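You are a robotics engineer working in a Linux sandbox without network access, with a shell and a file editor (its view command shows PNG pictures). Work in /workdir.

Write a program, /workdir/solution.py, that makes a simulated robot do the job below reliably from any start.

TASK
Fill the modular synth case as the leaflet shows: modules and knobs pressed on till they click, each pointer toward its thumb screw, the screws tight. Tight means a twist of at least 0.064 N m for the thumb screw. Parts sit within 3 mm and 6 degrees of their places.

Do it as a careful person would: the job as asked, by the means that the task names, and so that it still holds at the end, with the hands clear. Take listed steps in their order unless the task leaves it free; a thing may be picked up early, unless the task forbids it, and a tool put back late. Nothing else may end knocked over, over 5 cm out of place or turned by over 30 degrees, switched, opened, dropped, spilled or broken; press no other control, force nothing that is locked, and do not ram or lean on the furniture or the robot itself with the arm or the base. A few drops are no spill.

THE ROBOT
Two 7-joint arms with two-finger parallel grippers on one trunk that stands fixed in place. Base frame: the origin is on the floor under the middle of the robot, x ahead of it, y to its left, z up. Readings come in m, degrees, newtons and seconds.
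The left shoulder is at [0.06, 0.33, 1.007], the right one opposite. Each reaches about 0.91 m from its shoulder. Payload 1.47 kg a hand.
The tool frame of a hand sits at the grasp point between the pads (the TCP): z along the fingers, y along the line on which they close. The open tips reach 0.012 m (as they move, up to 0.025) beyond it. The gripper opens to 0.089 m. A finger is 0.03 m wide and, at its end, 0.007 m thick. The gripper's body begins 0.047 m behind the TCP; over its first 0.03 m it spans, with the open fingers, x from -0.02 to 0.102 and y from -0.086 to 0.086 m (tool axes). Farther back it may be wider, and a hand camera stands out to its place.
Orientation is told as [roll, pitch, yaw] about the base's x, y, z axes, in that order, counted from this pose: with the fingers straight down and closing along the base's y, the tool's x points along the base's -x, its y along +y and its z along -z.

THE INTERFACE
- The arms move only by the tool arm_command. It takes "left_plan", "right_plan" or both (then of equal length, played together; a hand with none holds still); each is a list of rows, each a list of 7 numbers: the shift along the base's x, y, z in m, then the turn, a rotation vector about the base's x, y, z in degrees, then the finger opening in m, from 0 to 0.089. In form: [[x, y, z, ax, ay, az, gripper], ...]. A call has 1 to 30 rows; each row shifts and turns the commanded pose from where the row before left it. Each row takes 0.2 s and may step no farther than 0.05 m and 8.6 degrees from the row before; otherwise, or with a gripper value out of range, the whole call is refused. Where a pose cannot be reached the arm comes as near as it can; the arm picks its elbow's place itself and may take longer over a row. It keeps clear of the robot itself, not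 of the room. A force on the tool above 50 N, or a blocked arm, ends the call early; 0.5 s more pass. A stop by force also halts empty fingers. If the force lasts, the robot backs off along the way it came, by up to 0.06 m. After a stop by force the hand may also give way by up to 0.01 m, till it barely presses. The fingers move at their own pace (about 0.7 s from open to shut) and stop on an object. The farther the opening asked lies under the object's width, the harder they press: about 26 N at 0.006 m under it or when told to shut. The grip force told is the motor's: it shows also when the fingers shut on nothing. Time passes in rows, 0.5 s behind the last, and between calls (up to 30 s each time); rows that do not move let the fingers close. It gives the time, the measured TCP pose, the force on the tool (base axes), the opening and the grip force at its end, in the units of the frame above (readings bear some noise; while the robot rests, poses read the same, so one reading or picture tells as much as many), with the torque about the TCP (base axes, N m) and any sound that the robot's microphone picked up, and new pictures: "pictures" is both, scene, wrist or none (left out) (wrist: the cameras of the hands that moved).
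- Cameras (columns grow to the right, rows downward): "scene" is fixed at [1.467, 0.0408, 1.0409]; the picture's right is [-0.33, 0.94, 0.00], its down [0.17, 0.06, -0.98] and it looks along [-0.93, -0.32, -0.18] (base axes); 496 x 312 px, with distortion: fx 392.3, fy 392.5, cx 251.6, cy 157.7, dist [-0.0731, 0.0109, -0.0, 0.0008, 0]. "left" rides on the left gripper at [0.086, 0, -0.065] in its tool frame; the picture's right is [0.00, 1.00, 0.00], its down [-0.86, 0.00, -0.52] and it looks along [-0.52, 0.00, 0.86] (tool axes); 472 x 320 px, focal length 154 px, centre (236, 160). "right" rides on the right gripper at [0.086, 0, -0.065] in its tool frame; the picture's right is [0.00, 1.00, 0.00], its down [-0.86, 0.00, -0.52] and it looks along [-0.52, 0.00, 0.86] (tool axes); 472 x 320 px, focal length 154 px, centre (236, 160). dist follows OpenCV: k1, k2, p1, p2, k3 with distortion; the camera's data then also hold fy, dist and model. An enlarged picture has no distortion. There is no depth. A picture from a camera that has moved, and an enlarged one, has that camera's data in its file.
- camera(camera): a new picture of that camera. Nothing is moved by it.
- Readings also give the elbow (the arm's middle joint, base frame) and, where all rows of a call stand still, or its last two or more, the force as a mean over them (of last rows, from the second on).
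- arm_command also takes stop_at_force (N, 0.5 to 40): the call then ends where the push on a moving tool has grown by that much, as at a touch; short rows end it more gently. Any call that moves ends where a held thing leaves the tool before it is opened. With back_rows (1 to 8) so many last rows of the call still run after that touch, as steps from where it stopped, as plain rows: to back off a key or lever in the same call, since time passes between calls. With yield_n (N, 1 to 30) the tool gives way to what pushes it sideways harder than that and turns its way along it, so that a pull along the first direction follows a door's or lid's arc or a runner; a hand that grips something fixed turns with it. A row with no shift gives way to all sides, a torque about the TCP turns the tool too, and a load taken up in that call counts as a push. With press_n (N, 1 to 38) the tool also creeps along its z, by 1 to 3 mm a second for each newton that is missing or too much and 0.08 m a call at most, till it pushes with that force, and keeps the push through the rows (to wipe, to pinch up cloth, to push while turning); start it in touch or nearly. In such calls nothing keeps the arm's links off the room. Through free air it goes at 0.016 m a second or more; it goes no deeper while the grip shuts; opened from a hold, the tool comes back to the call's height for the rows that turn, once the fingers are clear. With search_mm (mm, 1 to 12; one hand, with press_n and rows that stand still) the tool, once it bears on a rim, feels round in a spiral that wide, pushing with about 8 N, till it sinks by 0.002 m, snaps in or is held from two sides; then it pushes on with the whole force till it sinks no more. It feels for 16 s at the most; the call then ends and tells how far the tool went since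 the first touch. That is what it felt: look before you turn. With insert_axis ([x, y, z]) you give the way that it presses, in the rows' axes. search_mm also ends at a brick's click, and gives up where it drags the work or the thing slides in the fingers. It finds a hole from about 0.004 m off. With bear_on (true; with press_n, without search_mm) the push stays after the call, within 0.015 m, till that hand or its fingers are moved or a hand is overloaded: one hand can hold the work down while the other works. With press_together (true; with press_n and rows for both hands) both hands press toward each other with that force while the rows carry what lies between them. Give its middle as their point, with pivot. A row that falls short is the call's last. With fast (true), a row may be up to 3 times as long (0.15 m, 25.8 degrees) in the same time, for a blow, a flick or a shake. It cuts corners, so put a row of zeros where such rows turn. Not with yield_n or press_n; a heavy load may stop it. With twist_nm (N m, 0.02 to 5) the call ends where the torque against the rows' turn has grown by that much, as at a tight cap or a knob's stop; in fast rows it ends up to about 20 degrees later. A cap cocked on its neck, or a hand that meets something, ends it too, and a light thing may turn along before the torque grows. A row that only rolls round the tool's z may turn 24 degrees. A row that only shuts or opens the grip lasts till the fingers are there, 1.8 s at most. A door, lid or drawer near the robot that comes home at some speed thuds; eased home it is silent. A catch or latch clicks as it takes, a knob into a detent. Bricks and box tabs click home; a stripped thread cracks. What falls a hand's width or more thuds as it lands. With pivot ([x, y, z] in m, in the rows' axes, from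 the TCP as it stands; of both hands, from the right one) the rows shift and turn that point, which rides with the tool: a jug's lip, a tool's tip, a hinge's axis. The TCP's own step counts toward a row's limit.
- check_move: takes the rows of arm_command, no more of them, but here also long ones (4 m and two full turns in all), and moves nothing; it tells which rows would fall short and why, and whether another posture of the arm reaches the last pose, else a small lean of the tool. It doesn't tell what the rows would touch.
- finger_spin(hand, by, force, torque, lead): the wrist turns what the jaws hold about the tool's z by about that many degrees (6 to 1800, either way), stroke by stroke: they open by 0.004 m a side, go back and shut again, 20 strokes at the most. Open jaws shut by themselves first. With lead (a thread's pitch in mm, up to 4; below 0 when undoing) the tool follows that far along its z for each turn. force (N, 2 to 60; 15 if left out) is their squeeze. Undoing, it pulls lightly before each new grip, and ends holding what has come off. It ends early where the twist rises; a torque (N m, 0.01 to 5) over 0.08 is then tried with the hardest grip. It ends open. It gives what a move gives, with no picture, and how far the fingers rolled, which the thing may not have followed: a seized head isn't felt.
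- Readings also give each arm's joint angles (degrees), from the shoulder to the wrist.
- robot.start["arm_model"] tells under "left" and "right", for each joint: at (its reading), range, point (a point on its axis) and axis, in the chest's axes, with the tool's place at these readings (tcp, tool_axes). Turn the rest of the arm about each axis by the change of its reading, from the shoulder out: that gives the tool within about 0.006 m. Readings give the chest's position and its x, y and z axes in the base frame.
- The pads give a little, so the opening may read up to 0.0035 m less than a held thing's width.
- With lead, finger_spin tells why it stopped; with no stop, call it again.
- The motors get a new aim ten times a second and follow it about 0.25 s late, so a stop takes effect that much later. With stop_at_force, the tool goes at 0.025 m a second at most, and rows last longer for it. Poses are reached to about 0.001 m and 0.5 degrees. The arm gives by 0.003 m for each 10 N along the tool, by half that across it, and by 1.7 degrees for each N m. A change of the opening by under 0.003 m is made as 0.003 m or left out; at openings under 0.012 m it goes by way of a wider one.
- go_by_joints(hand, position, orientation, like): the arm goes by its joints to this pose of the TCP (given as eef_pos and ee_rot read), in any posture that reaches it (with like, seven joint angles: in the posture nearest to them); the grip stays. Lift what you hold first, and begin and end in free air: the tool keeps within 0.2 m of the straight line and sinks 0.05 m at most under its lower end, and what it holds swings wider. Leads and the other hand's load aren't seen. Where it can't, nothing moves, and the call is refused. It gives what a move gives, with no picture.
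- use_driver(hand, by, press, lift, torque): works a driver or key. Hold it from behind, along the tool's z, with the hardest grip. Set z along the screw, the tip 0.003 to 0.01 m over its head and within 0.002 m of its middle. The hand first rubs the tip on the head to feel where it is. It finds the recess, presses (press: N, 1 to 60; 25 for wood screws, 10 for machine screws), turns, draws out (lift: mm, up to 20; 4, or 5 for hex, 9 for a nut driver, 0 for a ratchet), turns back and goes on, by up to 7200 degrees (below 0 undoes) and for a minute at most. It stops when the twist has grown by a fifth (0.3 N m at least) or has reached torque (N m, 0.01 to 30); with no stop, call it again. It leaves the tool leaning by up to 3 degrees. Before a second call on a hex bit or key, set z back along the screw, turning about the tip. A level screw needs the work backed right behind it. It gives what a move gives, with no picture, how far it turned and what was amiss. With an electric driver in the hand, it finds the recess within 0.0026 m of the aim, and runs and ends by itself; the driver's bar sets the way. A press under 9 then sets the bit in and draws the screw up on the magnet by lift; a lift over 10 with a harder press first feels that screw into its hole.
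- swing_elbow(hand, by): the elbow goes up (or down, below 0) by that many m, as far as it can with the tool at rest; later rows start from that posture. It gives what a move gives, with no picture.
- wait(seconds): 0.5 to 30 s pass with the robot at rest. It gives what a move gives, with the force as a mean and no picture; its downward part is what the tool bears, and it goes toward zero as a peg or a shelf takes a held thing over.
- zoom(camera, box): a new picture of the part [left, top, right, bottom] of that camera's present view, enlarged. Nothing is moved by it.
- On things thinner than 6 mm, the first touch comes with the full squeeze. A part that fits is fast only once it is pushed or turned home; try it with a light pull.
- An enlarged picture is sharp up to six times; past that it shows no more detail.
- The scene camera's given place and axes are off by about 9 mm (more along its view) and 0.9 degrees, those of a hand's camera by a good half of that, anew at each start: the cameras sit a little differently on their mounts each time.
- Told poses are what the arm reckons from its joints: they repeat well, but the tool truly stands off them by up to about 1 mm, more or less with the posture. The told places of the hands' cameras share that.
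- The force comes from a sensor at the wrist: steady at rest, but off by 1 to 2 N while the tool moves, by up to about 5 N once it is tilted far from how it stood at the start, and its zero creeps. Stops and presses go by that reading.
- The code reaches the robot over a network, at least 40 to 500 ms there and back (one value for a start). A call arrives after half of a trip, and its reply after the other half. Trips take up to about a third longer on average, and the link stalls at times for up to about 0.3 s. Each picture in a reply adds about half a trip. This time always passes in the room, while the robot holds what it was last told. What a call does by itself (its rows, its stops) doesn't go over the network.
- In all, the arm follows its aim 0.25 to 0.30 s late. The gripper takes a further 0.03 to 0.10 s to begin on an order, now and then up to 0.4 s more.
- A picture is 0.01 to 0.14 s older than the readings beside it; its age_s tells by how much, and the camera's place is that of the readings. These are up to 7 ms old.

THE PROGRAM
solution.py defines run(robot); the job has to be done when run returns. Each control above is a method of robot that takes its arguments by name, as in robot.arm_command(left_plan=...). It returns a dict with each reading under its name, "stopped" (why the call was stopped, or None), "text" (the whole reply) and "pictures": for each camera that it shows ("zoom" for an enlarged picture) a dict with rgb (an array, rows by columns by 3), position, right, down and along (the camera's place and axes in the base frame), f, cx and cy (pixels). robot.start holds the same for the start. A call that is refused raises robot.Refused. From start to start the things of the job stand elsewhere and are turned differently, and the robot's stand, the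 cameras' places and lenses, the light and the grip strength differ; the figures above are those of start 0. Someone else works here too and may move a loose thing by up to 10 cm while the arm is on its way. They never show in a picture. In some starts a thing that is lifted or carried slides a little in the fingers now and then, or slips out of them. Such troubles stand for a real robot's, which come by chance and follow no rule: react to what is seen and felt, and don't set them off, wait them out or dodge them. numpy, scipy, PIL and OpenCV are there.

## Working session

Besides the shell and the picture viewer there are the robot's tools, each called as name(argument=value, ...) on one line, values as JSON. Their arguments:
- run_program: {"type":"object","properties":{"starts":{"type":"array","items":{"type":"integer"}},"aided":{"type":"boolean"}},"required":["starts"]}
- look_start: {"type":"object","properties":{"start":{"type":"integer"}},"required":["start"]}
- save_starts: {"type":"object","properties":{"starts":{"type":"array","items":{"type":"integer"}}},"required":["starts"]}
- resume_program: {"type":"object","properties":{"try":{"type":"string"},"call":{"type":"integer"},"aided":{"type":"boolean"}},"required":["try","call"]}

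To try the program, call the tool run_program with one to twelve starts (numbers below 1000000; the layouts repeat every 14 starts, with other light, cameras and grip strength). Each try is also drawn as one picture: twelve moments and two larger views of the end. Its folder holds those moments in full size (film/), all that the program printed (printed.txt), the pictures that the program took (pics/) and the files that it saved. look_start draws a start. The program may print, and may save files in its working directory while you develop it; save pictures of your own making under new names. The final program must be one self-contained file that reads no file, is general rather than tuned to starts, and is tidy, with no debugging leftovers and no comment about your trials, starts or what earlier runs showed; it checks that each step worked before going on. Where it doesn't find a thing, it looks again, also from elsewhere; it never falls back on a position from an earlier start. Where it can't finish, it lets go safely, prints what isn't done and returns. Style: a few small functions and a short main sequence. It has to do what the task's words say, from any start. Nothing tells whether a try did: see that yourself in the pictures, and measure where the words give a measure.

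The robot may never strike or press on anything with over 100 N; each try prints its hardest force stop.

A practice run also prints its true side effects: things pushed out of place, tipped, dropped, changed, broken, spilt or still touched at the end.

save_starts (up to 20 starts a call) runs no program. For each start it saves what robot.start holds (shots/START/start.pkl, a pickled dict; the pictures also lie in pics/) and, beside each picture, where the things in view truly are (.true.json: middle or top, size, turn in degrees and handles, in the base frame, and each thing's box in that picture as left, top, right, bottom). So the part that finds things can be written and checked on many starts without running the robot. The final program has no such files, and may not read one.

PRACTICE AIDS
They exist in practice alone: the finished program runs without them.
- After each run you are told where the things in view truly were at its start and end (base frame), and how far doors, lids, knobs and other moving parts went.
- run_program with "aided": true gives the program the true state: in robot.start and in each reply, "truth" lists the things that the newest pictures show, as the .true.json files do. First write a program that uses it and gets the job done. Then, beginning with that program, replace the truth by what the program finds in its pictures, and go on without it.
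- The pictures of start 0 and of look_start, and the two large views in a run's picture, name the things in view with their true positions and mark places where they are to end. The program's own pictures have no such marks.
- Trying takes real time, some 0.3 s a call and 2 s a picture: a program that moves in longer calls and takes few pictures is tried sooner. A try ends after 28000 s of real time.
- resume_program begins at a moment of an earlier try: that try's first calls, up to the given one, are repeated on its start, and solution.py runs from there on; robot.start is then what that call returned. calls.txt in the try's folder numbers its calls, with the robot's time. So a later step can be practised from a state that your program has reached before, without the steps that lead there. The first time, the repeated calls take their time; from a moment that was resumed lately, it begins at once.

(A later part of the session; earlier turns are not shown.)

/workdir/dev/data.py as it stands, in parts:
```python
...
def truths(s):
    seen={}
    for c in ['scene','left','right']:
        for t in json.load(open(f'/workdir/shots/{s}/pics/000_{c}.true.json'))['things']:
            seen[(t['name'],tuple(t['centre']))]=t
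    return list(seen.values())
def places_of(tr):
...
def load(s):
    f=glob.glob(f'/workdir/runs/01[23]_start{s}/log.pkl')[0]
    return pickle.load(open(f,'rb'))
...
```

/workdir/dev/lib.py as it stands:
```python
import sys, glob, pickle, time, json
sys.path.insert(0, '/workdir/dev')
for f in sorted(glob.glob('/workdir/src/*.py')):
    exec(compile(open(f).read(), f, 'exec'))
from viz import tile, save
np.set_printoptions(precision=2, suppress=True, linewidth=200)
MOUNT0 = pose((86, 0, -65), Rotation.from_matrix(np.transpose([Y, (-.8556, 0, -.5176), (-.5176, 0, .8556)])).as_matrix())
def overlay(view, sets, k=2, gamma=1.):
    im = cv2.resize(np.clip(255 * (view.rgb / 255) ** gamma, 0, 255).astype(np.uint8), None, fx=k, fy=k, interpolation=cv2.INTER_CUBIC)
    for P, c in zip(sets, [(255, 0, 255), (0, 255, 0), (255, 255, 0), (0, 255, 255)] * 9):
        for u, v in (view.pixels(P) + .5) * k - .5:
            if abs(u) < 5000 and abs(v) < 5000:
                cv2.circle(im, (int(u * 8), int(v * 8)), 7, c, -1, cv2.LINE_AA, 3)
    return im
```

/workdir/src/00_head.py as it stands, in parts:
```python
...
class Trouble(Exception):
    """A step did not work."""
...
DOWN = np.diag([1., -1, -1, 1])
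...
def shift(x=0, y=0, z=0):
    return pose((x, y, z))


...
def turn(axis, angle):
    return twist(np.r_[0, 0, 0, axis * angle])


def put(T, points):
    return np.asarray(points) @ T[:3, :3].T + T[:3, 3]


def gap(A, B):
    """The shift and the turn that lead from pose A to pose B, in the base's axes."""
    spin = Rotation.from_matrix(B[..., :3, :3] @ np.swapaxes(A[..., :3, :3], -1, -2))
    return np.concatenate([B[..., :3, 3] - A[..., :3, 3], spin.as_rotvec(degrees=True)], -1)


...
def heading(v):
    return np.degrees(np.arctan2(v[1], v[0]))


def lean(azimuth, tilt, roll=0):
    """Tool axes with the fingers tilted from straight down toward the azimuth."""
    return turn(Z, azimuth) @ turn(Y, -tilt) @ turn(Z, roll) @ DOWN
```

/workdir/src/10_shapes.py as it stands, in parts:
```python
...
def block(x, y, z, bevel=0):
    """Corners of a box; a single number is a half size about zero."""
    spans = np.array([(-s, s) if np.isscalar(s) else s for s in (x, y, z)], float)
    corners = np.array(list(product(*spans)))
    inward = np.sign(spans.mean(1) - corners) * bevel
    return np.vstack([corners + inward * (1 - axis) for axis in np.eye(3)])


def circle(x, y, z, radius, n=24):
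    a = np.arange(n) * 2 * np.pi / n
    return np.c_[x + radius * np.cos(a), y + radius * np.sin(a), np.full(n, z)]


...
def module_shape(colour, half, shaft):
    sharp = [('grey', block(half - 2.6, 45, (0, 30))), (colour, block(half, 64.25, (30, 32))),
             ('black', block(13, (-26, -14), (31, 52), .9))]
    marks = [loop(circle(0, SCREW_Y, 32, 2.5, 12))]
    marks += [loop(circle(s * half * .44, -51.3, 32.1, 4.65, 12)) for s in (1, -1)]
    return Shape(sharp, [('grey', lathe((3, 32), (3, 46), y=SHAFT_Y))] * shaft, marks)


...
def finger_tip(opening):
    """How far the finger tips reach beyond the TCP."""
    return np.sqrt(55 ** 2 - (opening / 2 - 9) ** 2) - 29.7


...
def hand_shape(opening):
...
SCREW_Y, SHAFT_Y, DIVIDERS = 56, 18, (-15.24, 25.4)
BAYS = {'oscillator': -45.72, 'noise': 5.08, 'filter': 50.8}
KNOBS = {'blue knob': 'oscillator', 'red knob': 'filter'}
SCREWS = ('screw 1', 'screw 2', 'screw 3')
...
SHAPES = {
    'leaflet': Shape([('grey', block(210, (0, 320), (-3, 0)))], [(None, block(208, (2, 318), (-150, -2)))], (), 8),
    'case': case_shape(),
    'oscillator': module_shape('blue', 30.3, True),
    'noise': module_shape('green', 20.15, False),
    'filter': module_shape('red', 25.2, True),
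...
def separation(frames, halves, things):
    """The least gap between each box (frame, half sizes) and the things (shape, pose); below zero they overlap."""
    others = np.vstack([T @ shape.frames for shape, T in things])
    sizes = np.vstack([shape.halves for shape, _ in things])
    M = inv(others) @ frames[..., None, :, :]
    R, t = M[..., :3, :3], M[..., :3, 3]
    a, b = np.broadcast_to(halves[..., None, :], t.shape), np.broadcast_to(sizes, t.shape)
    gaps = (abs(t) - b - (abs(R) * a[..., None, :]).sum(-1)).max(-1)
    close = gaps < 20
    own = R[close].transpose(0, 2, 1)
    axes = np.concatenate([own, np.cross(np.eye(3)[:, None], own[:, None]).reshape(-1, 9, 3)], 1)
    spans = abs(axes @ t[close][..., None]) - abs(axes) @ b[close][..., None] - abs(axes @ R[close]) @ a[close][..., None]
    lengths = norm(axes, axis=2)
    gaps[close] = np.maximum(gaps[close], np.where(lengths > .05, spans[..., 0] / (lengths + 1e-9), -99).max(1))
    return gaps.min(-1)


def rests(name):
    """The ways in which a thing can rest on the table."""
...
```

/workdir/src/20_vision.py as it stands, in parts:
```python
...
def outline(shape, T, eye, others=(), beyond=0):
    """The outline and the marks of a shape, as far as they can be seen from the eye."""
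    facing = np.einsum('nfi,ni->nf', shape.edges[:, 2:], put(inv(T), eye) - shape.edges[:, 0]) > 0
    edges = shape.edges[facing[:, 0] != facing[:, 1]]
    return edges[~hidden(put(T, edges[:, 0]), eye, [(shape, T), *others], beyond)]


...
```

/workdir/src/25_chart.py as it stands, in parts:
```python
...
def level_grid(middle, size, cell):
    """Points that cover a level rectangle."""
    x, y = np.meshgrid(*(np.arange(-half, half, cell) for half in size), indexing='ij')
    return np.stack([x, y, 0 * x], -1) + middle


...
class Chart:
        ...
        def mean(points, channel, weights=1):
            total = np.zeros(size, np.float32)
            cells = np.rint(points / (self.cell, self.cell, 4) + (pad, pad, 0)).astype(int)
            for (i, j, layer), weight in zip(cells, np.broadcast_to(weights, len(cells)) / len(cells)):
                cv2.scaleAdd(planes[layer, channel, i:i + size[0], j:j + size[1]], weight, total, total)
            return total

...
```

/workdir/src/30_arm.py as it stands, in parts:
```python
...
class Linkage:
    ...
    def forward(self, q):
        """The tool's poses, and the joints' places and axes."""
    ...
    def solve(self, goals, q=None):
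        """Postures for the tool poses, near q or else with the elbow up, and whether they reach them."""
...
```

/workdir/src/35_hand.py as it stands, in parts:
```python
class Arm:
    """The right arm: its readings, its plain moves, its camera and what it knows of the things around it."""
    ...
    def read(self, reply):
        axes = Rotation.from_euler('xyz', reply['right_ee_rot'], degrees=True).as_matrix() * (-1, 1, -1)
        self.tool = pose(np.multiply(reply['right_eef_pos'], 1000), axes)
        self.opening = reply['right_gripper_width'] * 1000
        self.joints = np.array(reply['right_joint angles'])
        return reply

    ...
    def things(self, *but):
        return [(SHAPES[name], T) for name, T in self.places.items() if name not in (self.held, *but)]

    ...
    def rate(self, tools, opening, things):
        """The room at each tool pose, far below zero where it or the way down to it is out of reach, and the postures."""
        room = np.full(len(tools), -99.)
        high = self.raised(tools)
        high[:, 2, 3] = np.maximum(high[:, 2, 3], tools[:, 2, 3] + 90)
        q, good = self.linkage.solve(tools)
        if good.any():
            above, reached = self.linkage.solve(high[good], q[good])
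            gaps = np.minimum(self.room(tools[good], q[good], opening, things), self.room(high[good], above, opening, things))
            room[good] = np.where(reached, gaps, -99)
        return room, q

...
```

View /workdir/pics/a.png

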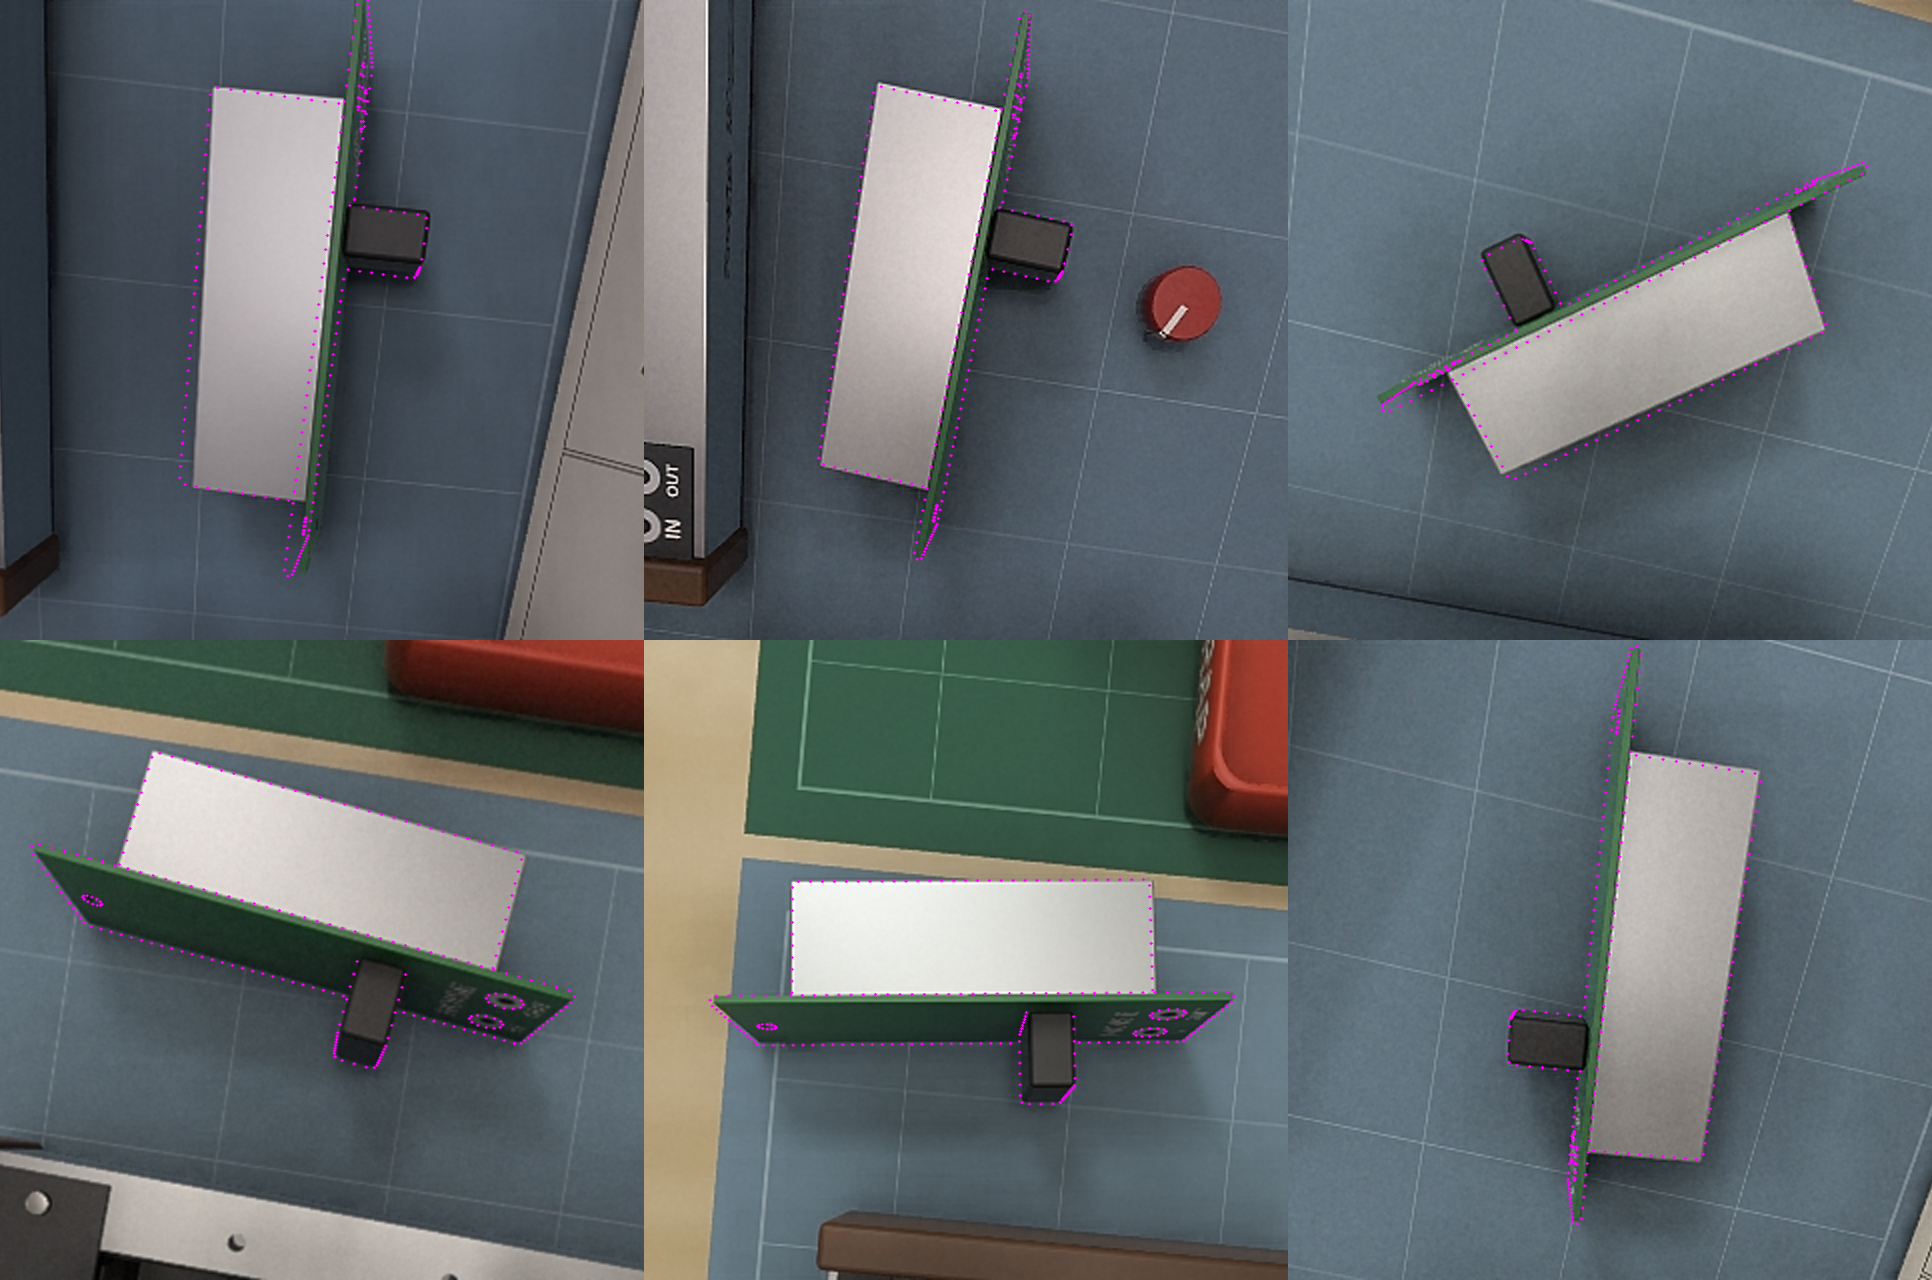

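```bash
cd /workdir && python - <<'EOF'
s=open('src/20_vision.py').read()
s=s.replace('''    facing = np.einsum('nfi,ni->nf', shape.edges[:, 2:], put(inv(T), eye) - shape.edges[:, 0]) > 0
    edges = shape.edges[facing[:, 0] != facing[:, 1]]
''','''    rays = put(inv(T), eye) - shape.edges[:, 0]
    one, other = np.einsum('nfi,ni->fn', shape.edges[:, 2:], rays / norm(rays, axis=1)[:, None])
    edges = shape.edges[(one * other < 0) & ((one != -other) | (abs(one) > .3))]
''')
open('src/20_vision.py','w').write(s)
s=open('src/10_shapes.py').read()
s=s.replace("(colour, block(half, 64.25, (30, 32)))","(colour, block(half, 64.25, (30, 31.7)))").replace("circle(0, SCREW_Y, 32, 2.5, 12)","circle(0, SCREW_Y, 31.7, 2.5, 12)").replace("-51.3, 32.1, 4.65","-51.3, 31.8, 4.65")
s=s.replace('''    others = np.vstack([T @ shape.frames for shape, T in things])
    sizes = np.vstack([shape.halves for shape, _ in things])
''','''    others = np.vstack([T @ shape.frames for shape, T in things])
    sizes = np.vstack([shape.halves for shape, _ in things])
''')
open('src/10_shapes.py','w').write(s)
EOF
cat > src/40_plan.py <<'EOF'
# ---------------------------------------------------------------- choosing grasps

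def faces(name):
    """Where the pads may take a thing: a frame with y across them, half sizes along its x and z, and the width."""
    if name in BAYS:
        handle = shift(0, -20, 42)
        return [(handle, 13, 10, 12), (handle @ turn(Z, 90), 6, 10, 26), (shift(0, 12, 16) @ turn(X, 90), 17, 26, 32)]
    return [(shift(z=8.5), 1, 8.5, 19.5)] if name in KNOBS else [(shift(z=6.5), 1, 5.5, 16)]


def face_grasps(name, face, half_x, half_z, width):
    """For each slant of the fingers, the grasps that cover most of a face and keep off the thing and what it rests on."""
    spots = np.array(list(product(np.linspace(-half_x, half_x, 9), [0], np.linspace(-half_z, half_z, 12), [1])))
    offsets = np.array([shift(x, 0, z - finger_tip(width)) for x, z in product(range(-20, 21), np.arange(-6, 19))])
    hand, floors = hand_shape(width + 6), np.array([np.eye(4), *rests(name)])[:, 2]
    for slant in range(-140, 141, 10):
        tools = face @ turn(Y, slant) @ DOWN @ offsets
        x, _, z, _ = (inv(tools) @ face @ spots.T).transpose(1, 0, 2)
        cover = ((abs(x) < 13.5) & (z < finger_tip(width) - 2)).mean(1)
        worth = cover - .002 * np.hypot(x.mean(1), z.mean(1) - finger_tip(width) + 11)
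        worth[separation(tools[:, None] @ hand.frames[:6], hand.halves[:6], [(SHAPES[name], np.eye(4))]).min(1) < 2.5] = 0
        clear = (floors @ tools @ hand.corners[hand.corners[:, 2] > 10].T).min(2)


EOF
cat > src/40_plan.py <<'EOF'
# ---------------------------------------------------------------- choosing grasps

def faces(name):
    """Where the pads may take a thing: a frame with y across them, half sizes along its x and z, and the width."""
    if name in BAYS:
        handle = shift(0, -20, 42)
        return [(handle, 13, 10, 12), (handle @ turn(Z, 90), 6, 10, 26), (shift(0, 12, 16) @ turn(X, 90), 17, 20, 32)]
    return [(shift(z=8.5), 1, 8.5, 20)] if name in KNOBS else [(shift(z=6.5), 1, 5.5, 16)]


def face_grasps(name, face, half_x, half_z, width):
    """For each slant of the fingers, the grasps that cover most of a face and keep off the thing and what it rests on."""
    spots = np.array(list(product(np.linspace(-half_x, half_x, 9), [0], np.linspace(-half_z, half_z, 12), [1])))
    hand, tip, floors = hand_shape(width + GAPE), finger_tip(width), np.array([np.eye(4), *rests(name)])[:, 2]
    offsets = np.array([shift(x, 0, z - tip) for x, z in product(range(-20, 21), range(-4, 19))])
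    ends = np.c_[hand.corners, np.ones(len(hand.corners))][hand.corners[:, 2] > 10]
    for slant in range(-140, 141, 10):
        tools = face @ turn(Y, slant) @ DOWN @ offsets
        x, _, z, _ = (inv(tools) @ face @ spots.T).transpose(1, 0, 2)
        cover = ((abs(x) < 13.5) & (z < tip - 2)).mean(1)
        cover *= separation(tools[:, None] @ hand.frames[:6], hand.halves[:6], [(SHAPES[name], np.eye(4))]).min(1) > 2.5
        worth = cover - .002 * np.hypot(x.mean(1), z.mean(1) - tip + 9)
        clear = (floors @ tools @ ends.T).min(2) > 2.4
        for k in {np.argmax(worth * a * b) for a in clear.T for b in clear.T}:
            if cover[k] > .3:
                yield tools[k], cover[k]


@cache
def grasps(name):
    """The tool's poses in the frame of a thing, with the width and the cover of each."""
    spins = [turn(Z, angle) for angle in range(0, 1 if name in BAYS else 180, 15)]
    found = [(spin @ tool @ turn(Z, flip), face[3], cover)
             for face in faces(name) for tool, cover in face_grasps(name, *face) for spin in spins for flip in (0, 180)]
    return [np.array(column) for column in zip(*found)]


def strain(arm, name, places, things, usable=True):
    """How awkward each grasp is with the thing at each of the places; infinite where it cannot be used."""
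    tools, widths, covers = grasps(name)
    tools = np.array(places)[:, None] @ tools
    tilt = np.degrees(np.arccos(-tools[..., 2, 2].clip(-1, 1)))
    cost = np.full(tilt.shape, np.inf)
    for width in set(widths):
        tried = usable & (widths == width) & (tilt < 86) & (abs(tools[..., 2, 1]) < .2)
        room, q = arm.rate(tools[tried], width + GAPE, things)
        cramp = (abs(q[:, [2, 4, 6]] / (100, 100, 150)) ** 2).sum(1) + (40 / q[:, 3]) ** 4 + np.exp(-abs(q[:, 5]) / 12)
        cost[tried] = np.where(room > 1.2, 3 / room.clip(1, 12) + cramp, np.inf)
    return cost + (tilt / 45) ** 2 + 1 / covers


def free_spot(arm, name, shunned=()):
    """The roomiest place that is handy to the arm and lies among the things, so on the table."""
    grid = level_grid(arm.grid.mean((0, 1)), (330, 440), 15).reshape(-1, 3)
    grid = grid[(grid[:, :2] @ arm.bench[:, :2].T + arm.bench[:, 2]).max(1) < -.6 * SHAPES[name].radius]
    frames = np.array([shift(*point + 30 * Z) for point in grid])
    room = separation(frames, np.array([1, 1, 25]), [*arm.things(name, 'table'), *shunned])
    distance = norm((grid - arm.linkage.shoulder)[:, :2], axis=1)
    return shift(*grid[np.argmax(np.minimum(room - SHAPES[name].radius, 60) - .3 * abs(distance - 540))])


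def stages(arm, name):
    """Where a thing may be put down to take it anew: (what it rests on, its pose on that)."""
    spot = inv(arm.places['table']) @ free_spot(arm, name)
    seats = [('table', spot, rest) for rest in rests(name)]
    if name in SCREWS:
        seats += [('block', shift(x, 0, 17), np.eye(4)) for x in (-36, 0, 36)]
    return [(base, T @ turn(Z, yaw) @ rest) for base, T, rest in seats for yaw in range(0, 360, 30)]


def plan(arm, name, goals):
    """The grasp and the seat for the next carry toward one of the goals; gives whether that seat is a goal."""
    def costs(seats, usable=True):
        return strain(arm, name, [arm.places[base] @ T for base, T in seats], arm.things(name), usable)

    taking = strain(arm, name, [arm.places[name]], arm.things(name))[0]
    seats, onward, staging = goals, costs(goals), None
    for _ in range(4):
        seat, grasp = np.unravel_index(np.argmin(taking + onward), onward.shape)
        if np.isfinite(taking[grasp] + onward[seat, grasp]):
            return grasp, seats[seat], seats is goals
        if staging is None:
            seats = stages(arm, name)
            staging = costs(seats)
        onward = staging + (staging + onward.min(0)).min(1, keepdims=True)
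    raise Trouble(f'no grasp takes the {name} there')


GAPE = 9
EOF
python - <<'EOF'
s=open('/workdir/src/35_hand.py').read()
s=s.replace('''        room = np.full(len(tools), -99.)
        high''','''        room = np.full(len(tools), -99.)
        if not len(tools):
            return room, np.zeros((0, 7))
        high''')
open('/workdir/src/35_hand.py','w').write(s)
EOF
cat >> dev/data.py <<'EOF'
class FakeRobot:
    def __init__(s,n): s.start=pickle.load(open(f'/workdir/shots/{n}/start.pkl','rb'))
def fake(n):
    arm=Arm(FakeRobot(n));arm.places=places_of(truths(n));arm.grid=level_grid((680,-160,730),(330,440),2.5)
    arm.bench=ConvexHull(np.vstack([put(T,SHAPES[k].corners)[:,:2] for k,T in arm.places.items() if k not in('wall','table','leaflet')])).equations
    return arm
def describe(arm,name,g,seat):
    G,w,c=[v[g] for v in grasps(name)];A=arm.places[name]@G;B=arm.places[seat[0]]@seat[1]@G
    tl=lambda T:round(np.degrees(np.arccos(np.clip(-T[2,2],-1,1))))
    return f'w{w:.0f} c{c:.1f} t{tl(A)}>{tl(B)}@{heading(B[:3,2]):.0f} {seat[0]}'
EOF
cat > dev/t_plan.py <<'EOF'
from data import *
t=time.time()
for n in ('oscillator','noise','blue knob','screw 1'): print(n,len(grasps(n)[0]),round(time.time()-t,1))
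for s in map(int,sys.argv[1:]):
    arm=fake(s);print('==',s,end=' ');t=time.time()
    for n in BAYS:
        goal=('case',shift(BAYS[n],0,8));print(n[:3],end=': ')
        for _ in range(4):
            try: g,seat,last=plan(arm,n,[goal])
            except Trouble as e: print('FAIL',end='');seat,last=goal,True
            else: print(describe(arm,n,g,seat),end=', ')
            arm.places[n]=arm.places[seat[0]]@seat[1]
            if last: break
        print(' | ',end='')
    print(round(time.time()-t))
EOF
python dev/t_plan.py $(seq 0 13)
```

```text
oscillator 92 1.6
noise 204 2.9
blue knob 696 3.2
screw 1 1752 3.6
== 0 osc: w12 c0.8 t0>0@0 case,  | noi: w12 c0.4 t50>50@-0 table, w12 c0.8 t0>0@0 case,  | fil: w12 c0.8 t0>0@0 case,  | 3
== 1 osc: w12 c0.6 t10>10@11 case,  | noi: w12 c0.4 t50>50@11 case,  | fil: w12 c0.8 t0>0@0 case,  | 0
== 2 osc: w12 c0.5 t20>20@0 case,  | noi: w12 c0.7 t5>5@-150 table, w12 c0.4 t55>30@0 case,  | fil: w12 c0.8 t0>0@0 case,  | 1
== 3 osc: w26 c0.8 t0>0@0 case,  | noi: w12 c0.5 t15>70@-0 table, w26 c0.7 t10>10@92 case,  | fil: w12 c0.5 t20>20@2 case,  | 1
== 4 osc: w26 c0.8 t0>0@0 case,  | noi: FAIL | fil: w12 c0.8 t0>0@0 case,  | 1
== 5 osc: w12 c0.8 t0>0@0 case,  | noi: FAIL | fil: w12 c0.8 t0>0@0 case,  | 1
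== 6 osc: w12 c0.6 t10>10@12 case,  | noi: w12 c0.4 t50>50@12 case,  | fil: w12 c0.8 t0>0@0 case,  | 0
== 7 osc: w26 c0.8 t0>0@0 case,  | noi: w12 c0.4 t35>50@120 table, w26 c0.8 t0>0@0 case,  | fil: w12 c0.8 t0>0@0 case,  | 1
== 8 osc: w26 c0.8 t0>0@0 case,  | noi: w32 c0.5 t21>21@-73 table, w12 c0.4 t45>40@-90 table, w26 c0.7 t10>10@-13 case,  | fil: w12 c0.5 t20>20@77 case,  | 2
== 9 osc: w12 c0.6 t10>10@-0 case,  | noi: FAIL | fil: w12 c0.8 t0>0@0 case,  | 1
== 10 osc: w12 c0.8 t0>0@0 case,  | noi: w12 c0.4 t40>40@-0 table, w12 c0.8 t0>0@0 case,  | fil: w12 c0.8 t0>0@0 case,  | 1
== 11 osc: w12 c0.8 t0>0@0 case,  | noi: w12 c0.5 t65>20@-92 case,  | fil: w12 c0.8 t0>0@0 case,  | 0
== 12 osc: w12 c0.5 t20>20@-16 case,  | noi: w12 c0.5 t15>70@120 table, w12 c0.4 t30>30@-16 case,  | fil: w12 c0.4 t50>50@-16 case,  | 1
== 13 osc: w26 c0.8 t0>0@0 case,  | noi: w12 c0.4 t50>50@30 table, w26 c0.8 t0>0@0 case,  | fil: w12 c0.6 t10>10@5 case,  | 1
```

```bash
cd /workdir && cat > dev/t.py <<'EOF'
from data import *
for s in (4,5,9,7,8):
    arm=fake(s);S=arm.linkage.shoulder;T=arm.places['noise']
    h=put(T,(0,-20,42));b=put(T,(0,0,16))
    print('==',s,'handle r',norm((h-S)[:2]).round(),'body r',norm((b-S)[:2]).round(),'radial',heading(h-S).round(),'handle dir',heading(T[:3,2]).round(),h.round(),S)
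    G,w,c=grasps('noise');tools=T@G;tilt=np.degrees(np.arccos(-tools[:,2,2]));ok=(tilt<86)&(abs(tools[:,2,1])<.2)
    q,good=arm.linkage.solve(tools);err=norm(gap(arm.linkage.forward(q)[0],tools)[:,:3],axis=1)
    room=arm.room(tools,q,21,arm.things('noise'))
    for i in np.argsort(np.where(ok,err,999))[:6]: print('  w',w[i],'c',c[i].round(2),'tilt',tilt[i].round(),'az',heading(tools[i,:3,2]).round(),'cam up',tools[i,2,0].round(1),'err',err[i].round(1),'room',room[i].round(1),q[i].round())
for t in range(0,91,10):
    r=np.arange(650,1000,2.);T=np.array([shift(60+x,-330,760)@lean(0,t)@shift(z=-20) for x in r]);q,g=arm.linkage.solve(T)
    T2=np.array([shift(60+x,-330,760)@lean(0,t,180)@shift(z=-20) for x in r]);q2,g2=arm.linkage.solve(T2)
    print(t,r[g].max(),r[g2].max() if g2.any() else 0,q[g][-1].round())
EOF
python dev/t.py
```

```text
== 4 handle r 842.0 body r 826.0 radial 16.0 handle dir 37.0 [ 871. -102.  751.] [  60.03 -330.11 1007.1 ]
  w 12 c 0.43 tilt 25.0 az 37.0 cam up 0.4 err 32.1 room 7.6 [ 10.  77.  11.  36.  -0.  41. -26.]
  w 12 c 0.43 tilt 25.0 az 37.0 cam up -0.4 err 32.2 room 4.2 [ 10.  77.  11.  36.  -0.  41. 154.]
  w 32 c 0.54 tilt 60.0 az -50.0 cam up -0.9 err 33.7 room -32.8 [ 41.  92. -60.  36.  -0.  49. -82.]
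  w 32 c 0.54 tilt 60.0 az -50.0 cam up 0.9 err 33.7 room 0.5 [ 41.  92. -60.  36.  -0.  49.  98.]
  w 32 c 0.49 tilt 21.0 az -40.0 cam up -0.3 err 38.2 room 4.5 [  23.   76.  -18.   36.   -0.   52. -106.]
  w 32 c 0.49 tilt 21.0 az -40.0 cam up 0.3 err 38.2 room 4.5 [ 23.  76. -18.  36.  -0.  52.  74.]
== 5 handle r 886.0 body r 854.0 radial 12.0 handle dir -15.0 [ 927. -145.  751.] [  60.03 -330.01 1007.1 ]
  w 32 c 0.51 tilt 50.0 az 71.0 cam up 0.8 err 38.9 room 4.3 [-13.  87.  49.  36.   0.  46. -90.]
  w 32 c 0.51 tilt 50.0 az 71.0 cam up -0.8 err 38.9 room -13.3 [-13.  87.  49.  36.   0.  46.  90.]
  w 32 c 0.63 tilt 50.0 az 71.0 cam up 0.8 err 40.2 room -3.4 [-13.  87.  49.  36.   0.  45. -91.]
  w 32 c 0.63 tilt 50.0 az 71.0 cam up -0.8 err 40.3 room -20.9 [-13.  87.  49.  36.   0.  45.  89.]
  w 32 c 0.49 tilt 21.0 az 62.0 cam up 0.3 err 42.6 room 4.5 [  2.  78.  18.  36.   0.  47. -72.]
  w 32 c 0.49 tilt 21.0 az 62.0 cam up -0.3 err 42.6 room 4.5 [  2.  78.  18.  36.   0.  47. 108.]
== 9 handle r 847.0 body r 873.0 radial 4.0 handle dir -174.0 [ 905. -272.  751.] [  59.93 -330.01 1007.  ]
  w 12 c 0.35 tilt 35.0 az 6.0 cam up 0.6 err 0.0 room -0.9 [ 3. 72.  1. 51.  2. 21. -4.]
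  w 12 c 0.36 tilt 45.0 az 6.0 cam up 0.7 err 0.0 room -6.9 [ 3. 70.  2. 62.  5.  2. -8.]
  w 12 c 0.51 tilt 65.0 az 6.0 cam up 0.9 err 0.0 room -31.5 [  2.  78.   1.  63.  -7. -27.   3.]
  w 12 c 0.44 tilt 55.0 az 6.0 cam up -0.8 err 0.0 room -29.2 [   1.   73.   -2.   64.  -22.  -13. -160.]
  w 12 c 0.59 tilt 75.0 az 6.0 cam up -1.0 err 0.0 room -61.1 [   8.   89.  -17.   53.   -4.  -37. -160.]
  w 12 c 0.38 tilt 45.0 az 6.0 cam up 0.7 err 0.0 room -8.9 [ 3. 71.  2. 62.  5.  2. -8.]
== 7 handle r 835.0 body r 866.0 radial 8.0 handle dir 173.0 [ 888. -218.  751.] [  59.83 -330.01 1007.1 ]
  w 12 c 0.44 tilt 55.0 az -7.0 cam up -0.8 err 0.0 room -29.2 [ 13.  70. -14.  58. -87.   5. -74.]
  w 12 c 0.44 tilt 55.0 az -7.0 cam up 0.8 err 0.0 room -7.2 [ 13.  70. -14.  58. -87.   5. 106.]
  w 12 c 0.51 tilt 65.0 az -7.0 cam up -0.9 err 0.0 room -42.4 [  12.   69.   -6.   58. -129.   16.  -38.]
  w 12 c 0.38 tilt 45.0 az -7.0 cam up 0.7 err 0.0 room -3.0 [ 14.  68. -11.  64. -35.   7.  53.]
  w 12 c 0.38 tilt 35.0 az -7.0 cam up 0.6 err 0.0 room 2.5 [ 11.  70.  -4.  55. -16.  22.  31.]
  w 12 c 0.36 tilt 45.0 az -7.0 cam up 0.7 err 0.0 room -1.0 [ 14.  68. -11.  64. -34.   7.  53.]
== 8 handle r 835.0 body r 807.0 radial 2.0 handle dir -68.0 [ 895. -303.  751.] [  59.93 -330.01 1007.  ]
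  w 32 c 0.49 tilt 40.0 az 16.0 cam up 0.6 err 0.0 room 4.1 [ -2.  62.   9.  72.  25.   7. -49.]
  w 32 c 0.49 tilt 40.0 az 16.0 cam up -0.6 err 0.0 room 1.1 [ -2.  62.   9.  72.  25.   7. 131.]
  w 32 c 0.49 tilt 21.0 az 9.0 cam up 0.3 err 0.0 room 4.5 [  2.  71.   1.  47.   3.  42. -22.]
  w 32 c 0.49 tilt 21.0 az 9.0 cam up -0.3 err 0.0 room 4.5 [  2.  71.   1.  47.   3.  42. 158.]
  w 32 c 0.48 tilt 30.0 az 13.0 cam up 0.5 err 0.0 room 4.3 [  1.  64.   3.  64.  10.  23. -30.]
  w 32 c 0.63 tilt 50.0 az 18.0 cam up 0.8 err 0.0 room -3.4 [  -4.   65.   15.   67.   77.    2. -104.]
0 720.0 708.0 [ 0. 71.  0. 36.  0. 73. -0.]
10 766.0 754.0 [ 0. 73.  0. 36. -0. 61.  0.]
20 806.0 798.0 [ 0. 74.  0. 37.  0. 49. -0.]
30 842.0 836.0 [-0. 78.  0. 36. -0. 36.  0.]
40 868.0 864.0 [-0. 81.  0. 36. -0. 23.  0.]
50 884.0 880.0 [ 0. 85.  0. 36. -0.  9.  0.]
60 888.0 886.0 [ 0. 89. -0. 36. -0. -5.  0.]
70 880.0 878.0 [  0.  93.  -0.  36.   0. -19.  -0.]
80 858.0 860.0 [  0.  98.   0.  37.   0. -34.  -0.]
90 824.0 820.0 [  0. 102.   0.  37.   0. -49.  -0.]
```

```bash
cd /workdir && cat > dev/t.py <<'EOF'
from data import *
for s in (9,7):
    arm=fake(s);T=arm.places['noise']
    G,w,c=grasps('noise');tools=T@G;tilt=np.degrees(np.arccos(-tools[:,2,2]));ok=(tilt<60)&(abs(tools[:,2,1])<.2)&(tools[:,2,0]>0)
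    q,good=arm.linkage.solve(tools)
    fr,hv,_=arm.outline(21,None)
    for i in np.where(ok&good)[0]:
        out=[]
        for n,P in arm.places.items():
            if n=='noise': continue
            g=separation(tools[i]@fr,hv,[(SHAPES[n],P)])
            if g.min()<6: out.append((n,int(g.argmin()),g.min().round(1)))
        print(s,w[i],c[i].round(2),tilt[i].round(),put(tools[i],(0,0,25)).round(),out)
print(np.c_[fr[:,:3,3],hv].round())
print(put(arm.places['case'],SHAPES['case'].corners).max(0))
EOF
python dev/t.py; grep -n "body\|GRIP\|gripper" -i dev/*.py | head -20
```

```text
9 12 0.44 55.0 [ 904. -272.  745.] [('table', 1, np.float64(4.6)), ('case', 11, np.float64(-13.5))]
9 12 0.36 45.0 [ 902. -272.  744.] [('table', 1, np.float64(5.3)), ('case', 11, np.float64(-6.9))]
9 12 0.38 45.0 [ 902. -272.  741.] [('table', 1, np.float64(2.4)), ('case', 11, np.float64(-8.9))]
9 12 0.38 35.0 [ 899. -272.  739.] [('table', 1, np.float64(2.5)), ('case', 11, np.float64(-2.8))]
9 12 0.35 35.0 [ 899. -272.  743.] [('case', 11, np.float64(-0.9))]
7 12 0.44 55.0 [ 887. -218.  745.] [('table', 1, np.float64(4.6)), ('case', 9, np.float64(-7.2))]
7 12 0.36 45.0 [ 884. -217.  744.] [('table', 1, np.float64(5.3)), ('case', 9, np.float64(-1.0))]
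7 12 0.38 45.0 [ 884. -217.  741.] [('table', 1, np.float64(2.4)), ('case', 9, np.float64(-3.0))]
7 12 0.38 35.0 [ 882. -217.  739.] [('table', 1, np.float64(2.5)), ('case', 9, np.float64(2.6))]
7 12 0.35 35.0 [ 882. -217.  743.] [('case', 9, np.float64(4.6))]
[[   0.   11.    5.   15.    1.   19.]
 [   0.   15.    6.   16.    3.   19.]
 [   0.   20.   -1.    8.    3.   19.]
 [   0.  -11.    5.   15.    1.   19.]
 [   0.  -15.    6.   16.    3.   19.]
 [   0.  -20.   -1.    8.    3.   19.]
 [   0.    0.  -63.   26.   52.   17.]
 [   0.    0. -115.   38.   52.   35.]
 [ -45.    0. -100.   15.   18.   20.]
 [   0.   22.  -27.   15.    9.   14.]
 [   0.   40.  -42.    8.   14.   21.]
 [   0.  -22.  -27.   15.    9.   14.]
 [   0.  -40.  -42.    8.   14.   21.]
 [  90.    0.  -80.   20.   22.   20.]
 [  62.    0. -120.   32.   10.   30.]
 [   0.    0. -200.   44.   44.   50.]]
[ 843.08 -117.7   774.  ]
dev/base.py:13:        s.r=robot;s.last=robot.start;s.open={h:robot.start[h+'_gripper_width'] for h in('left','right')}
dev/base.py:25:        print(tag,'t',l['clock'],'p',l[h+'_eef_pos'],l[h+'_ee_rot'],'F',l[h+'_contact_force'],'T',l[h+'_torque'],'w',l[h+'_gripper_width'],l[h+'_grip_force'],'q',l[h+'_joint angles'],'stop',l['stopped'],'dt %.1f'%s.dt, l.get('sound',''))
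dev/base.py:39:    def grip(s,g,h='right',n=1):
dev/e1.py:6:    # left camera looks at the right gripper from the side
dev/e1.py:13:        b.grip(g);b.show('g')
dev/e2.py:15:        b.grip(g);b.call('wait',seconds=.5);b.show('g')
dev/e2.py:21:    b.grip(.089)
dev/e3.py:13:        b.grip(g);b.call('wait',seconds=.5);b.show('g')
dev/e3.py:18:    b.grip(.089)
dev/e4.py:10:    a.grip(30)
dev/e4.py:17:    a.grip(0)
dev/e4.py:21:    a.grip(25)
dev/e4.py:24:    a.grip(0)
dev/e4.py:25:    a.show('gripped', True)
dev/e4.py:35:    a.grip(25)
dev/e5.py:11:    a.grip(30)
dev/e5.py:12:    # y grip, camera on the shaft's side
dev/e5.py:20:    a.grip(0)
dev/e5.py:21:    a.show('gripped')
dev/e5.py:51:    a.grip(30)
```

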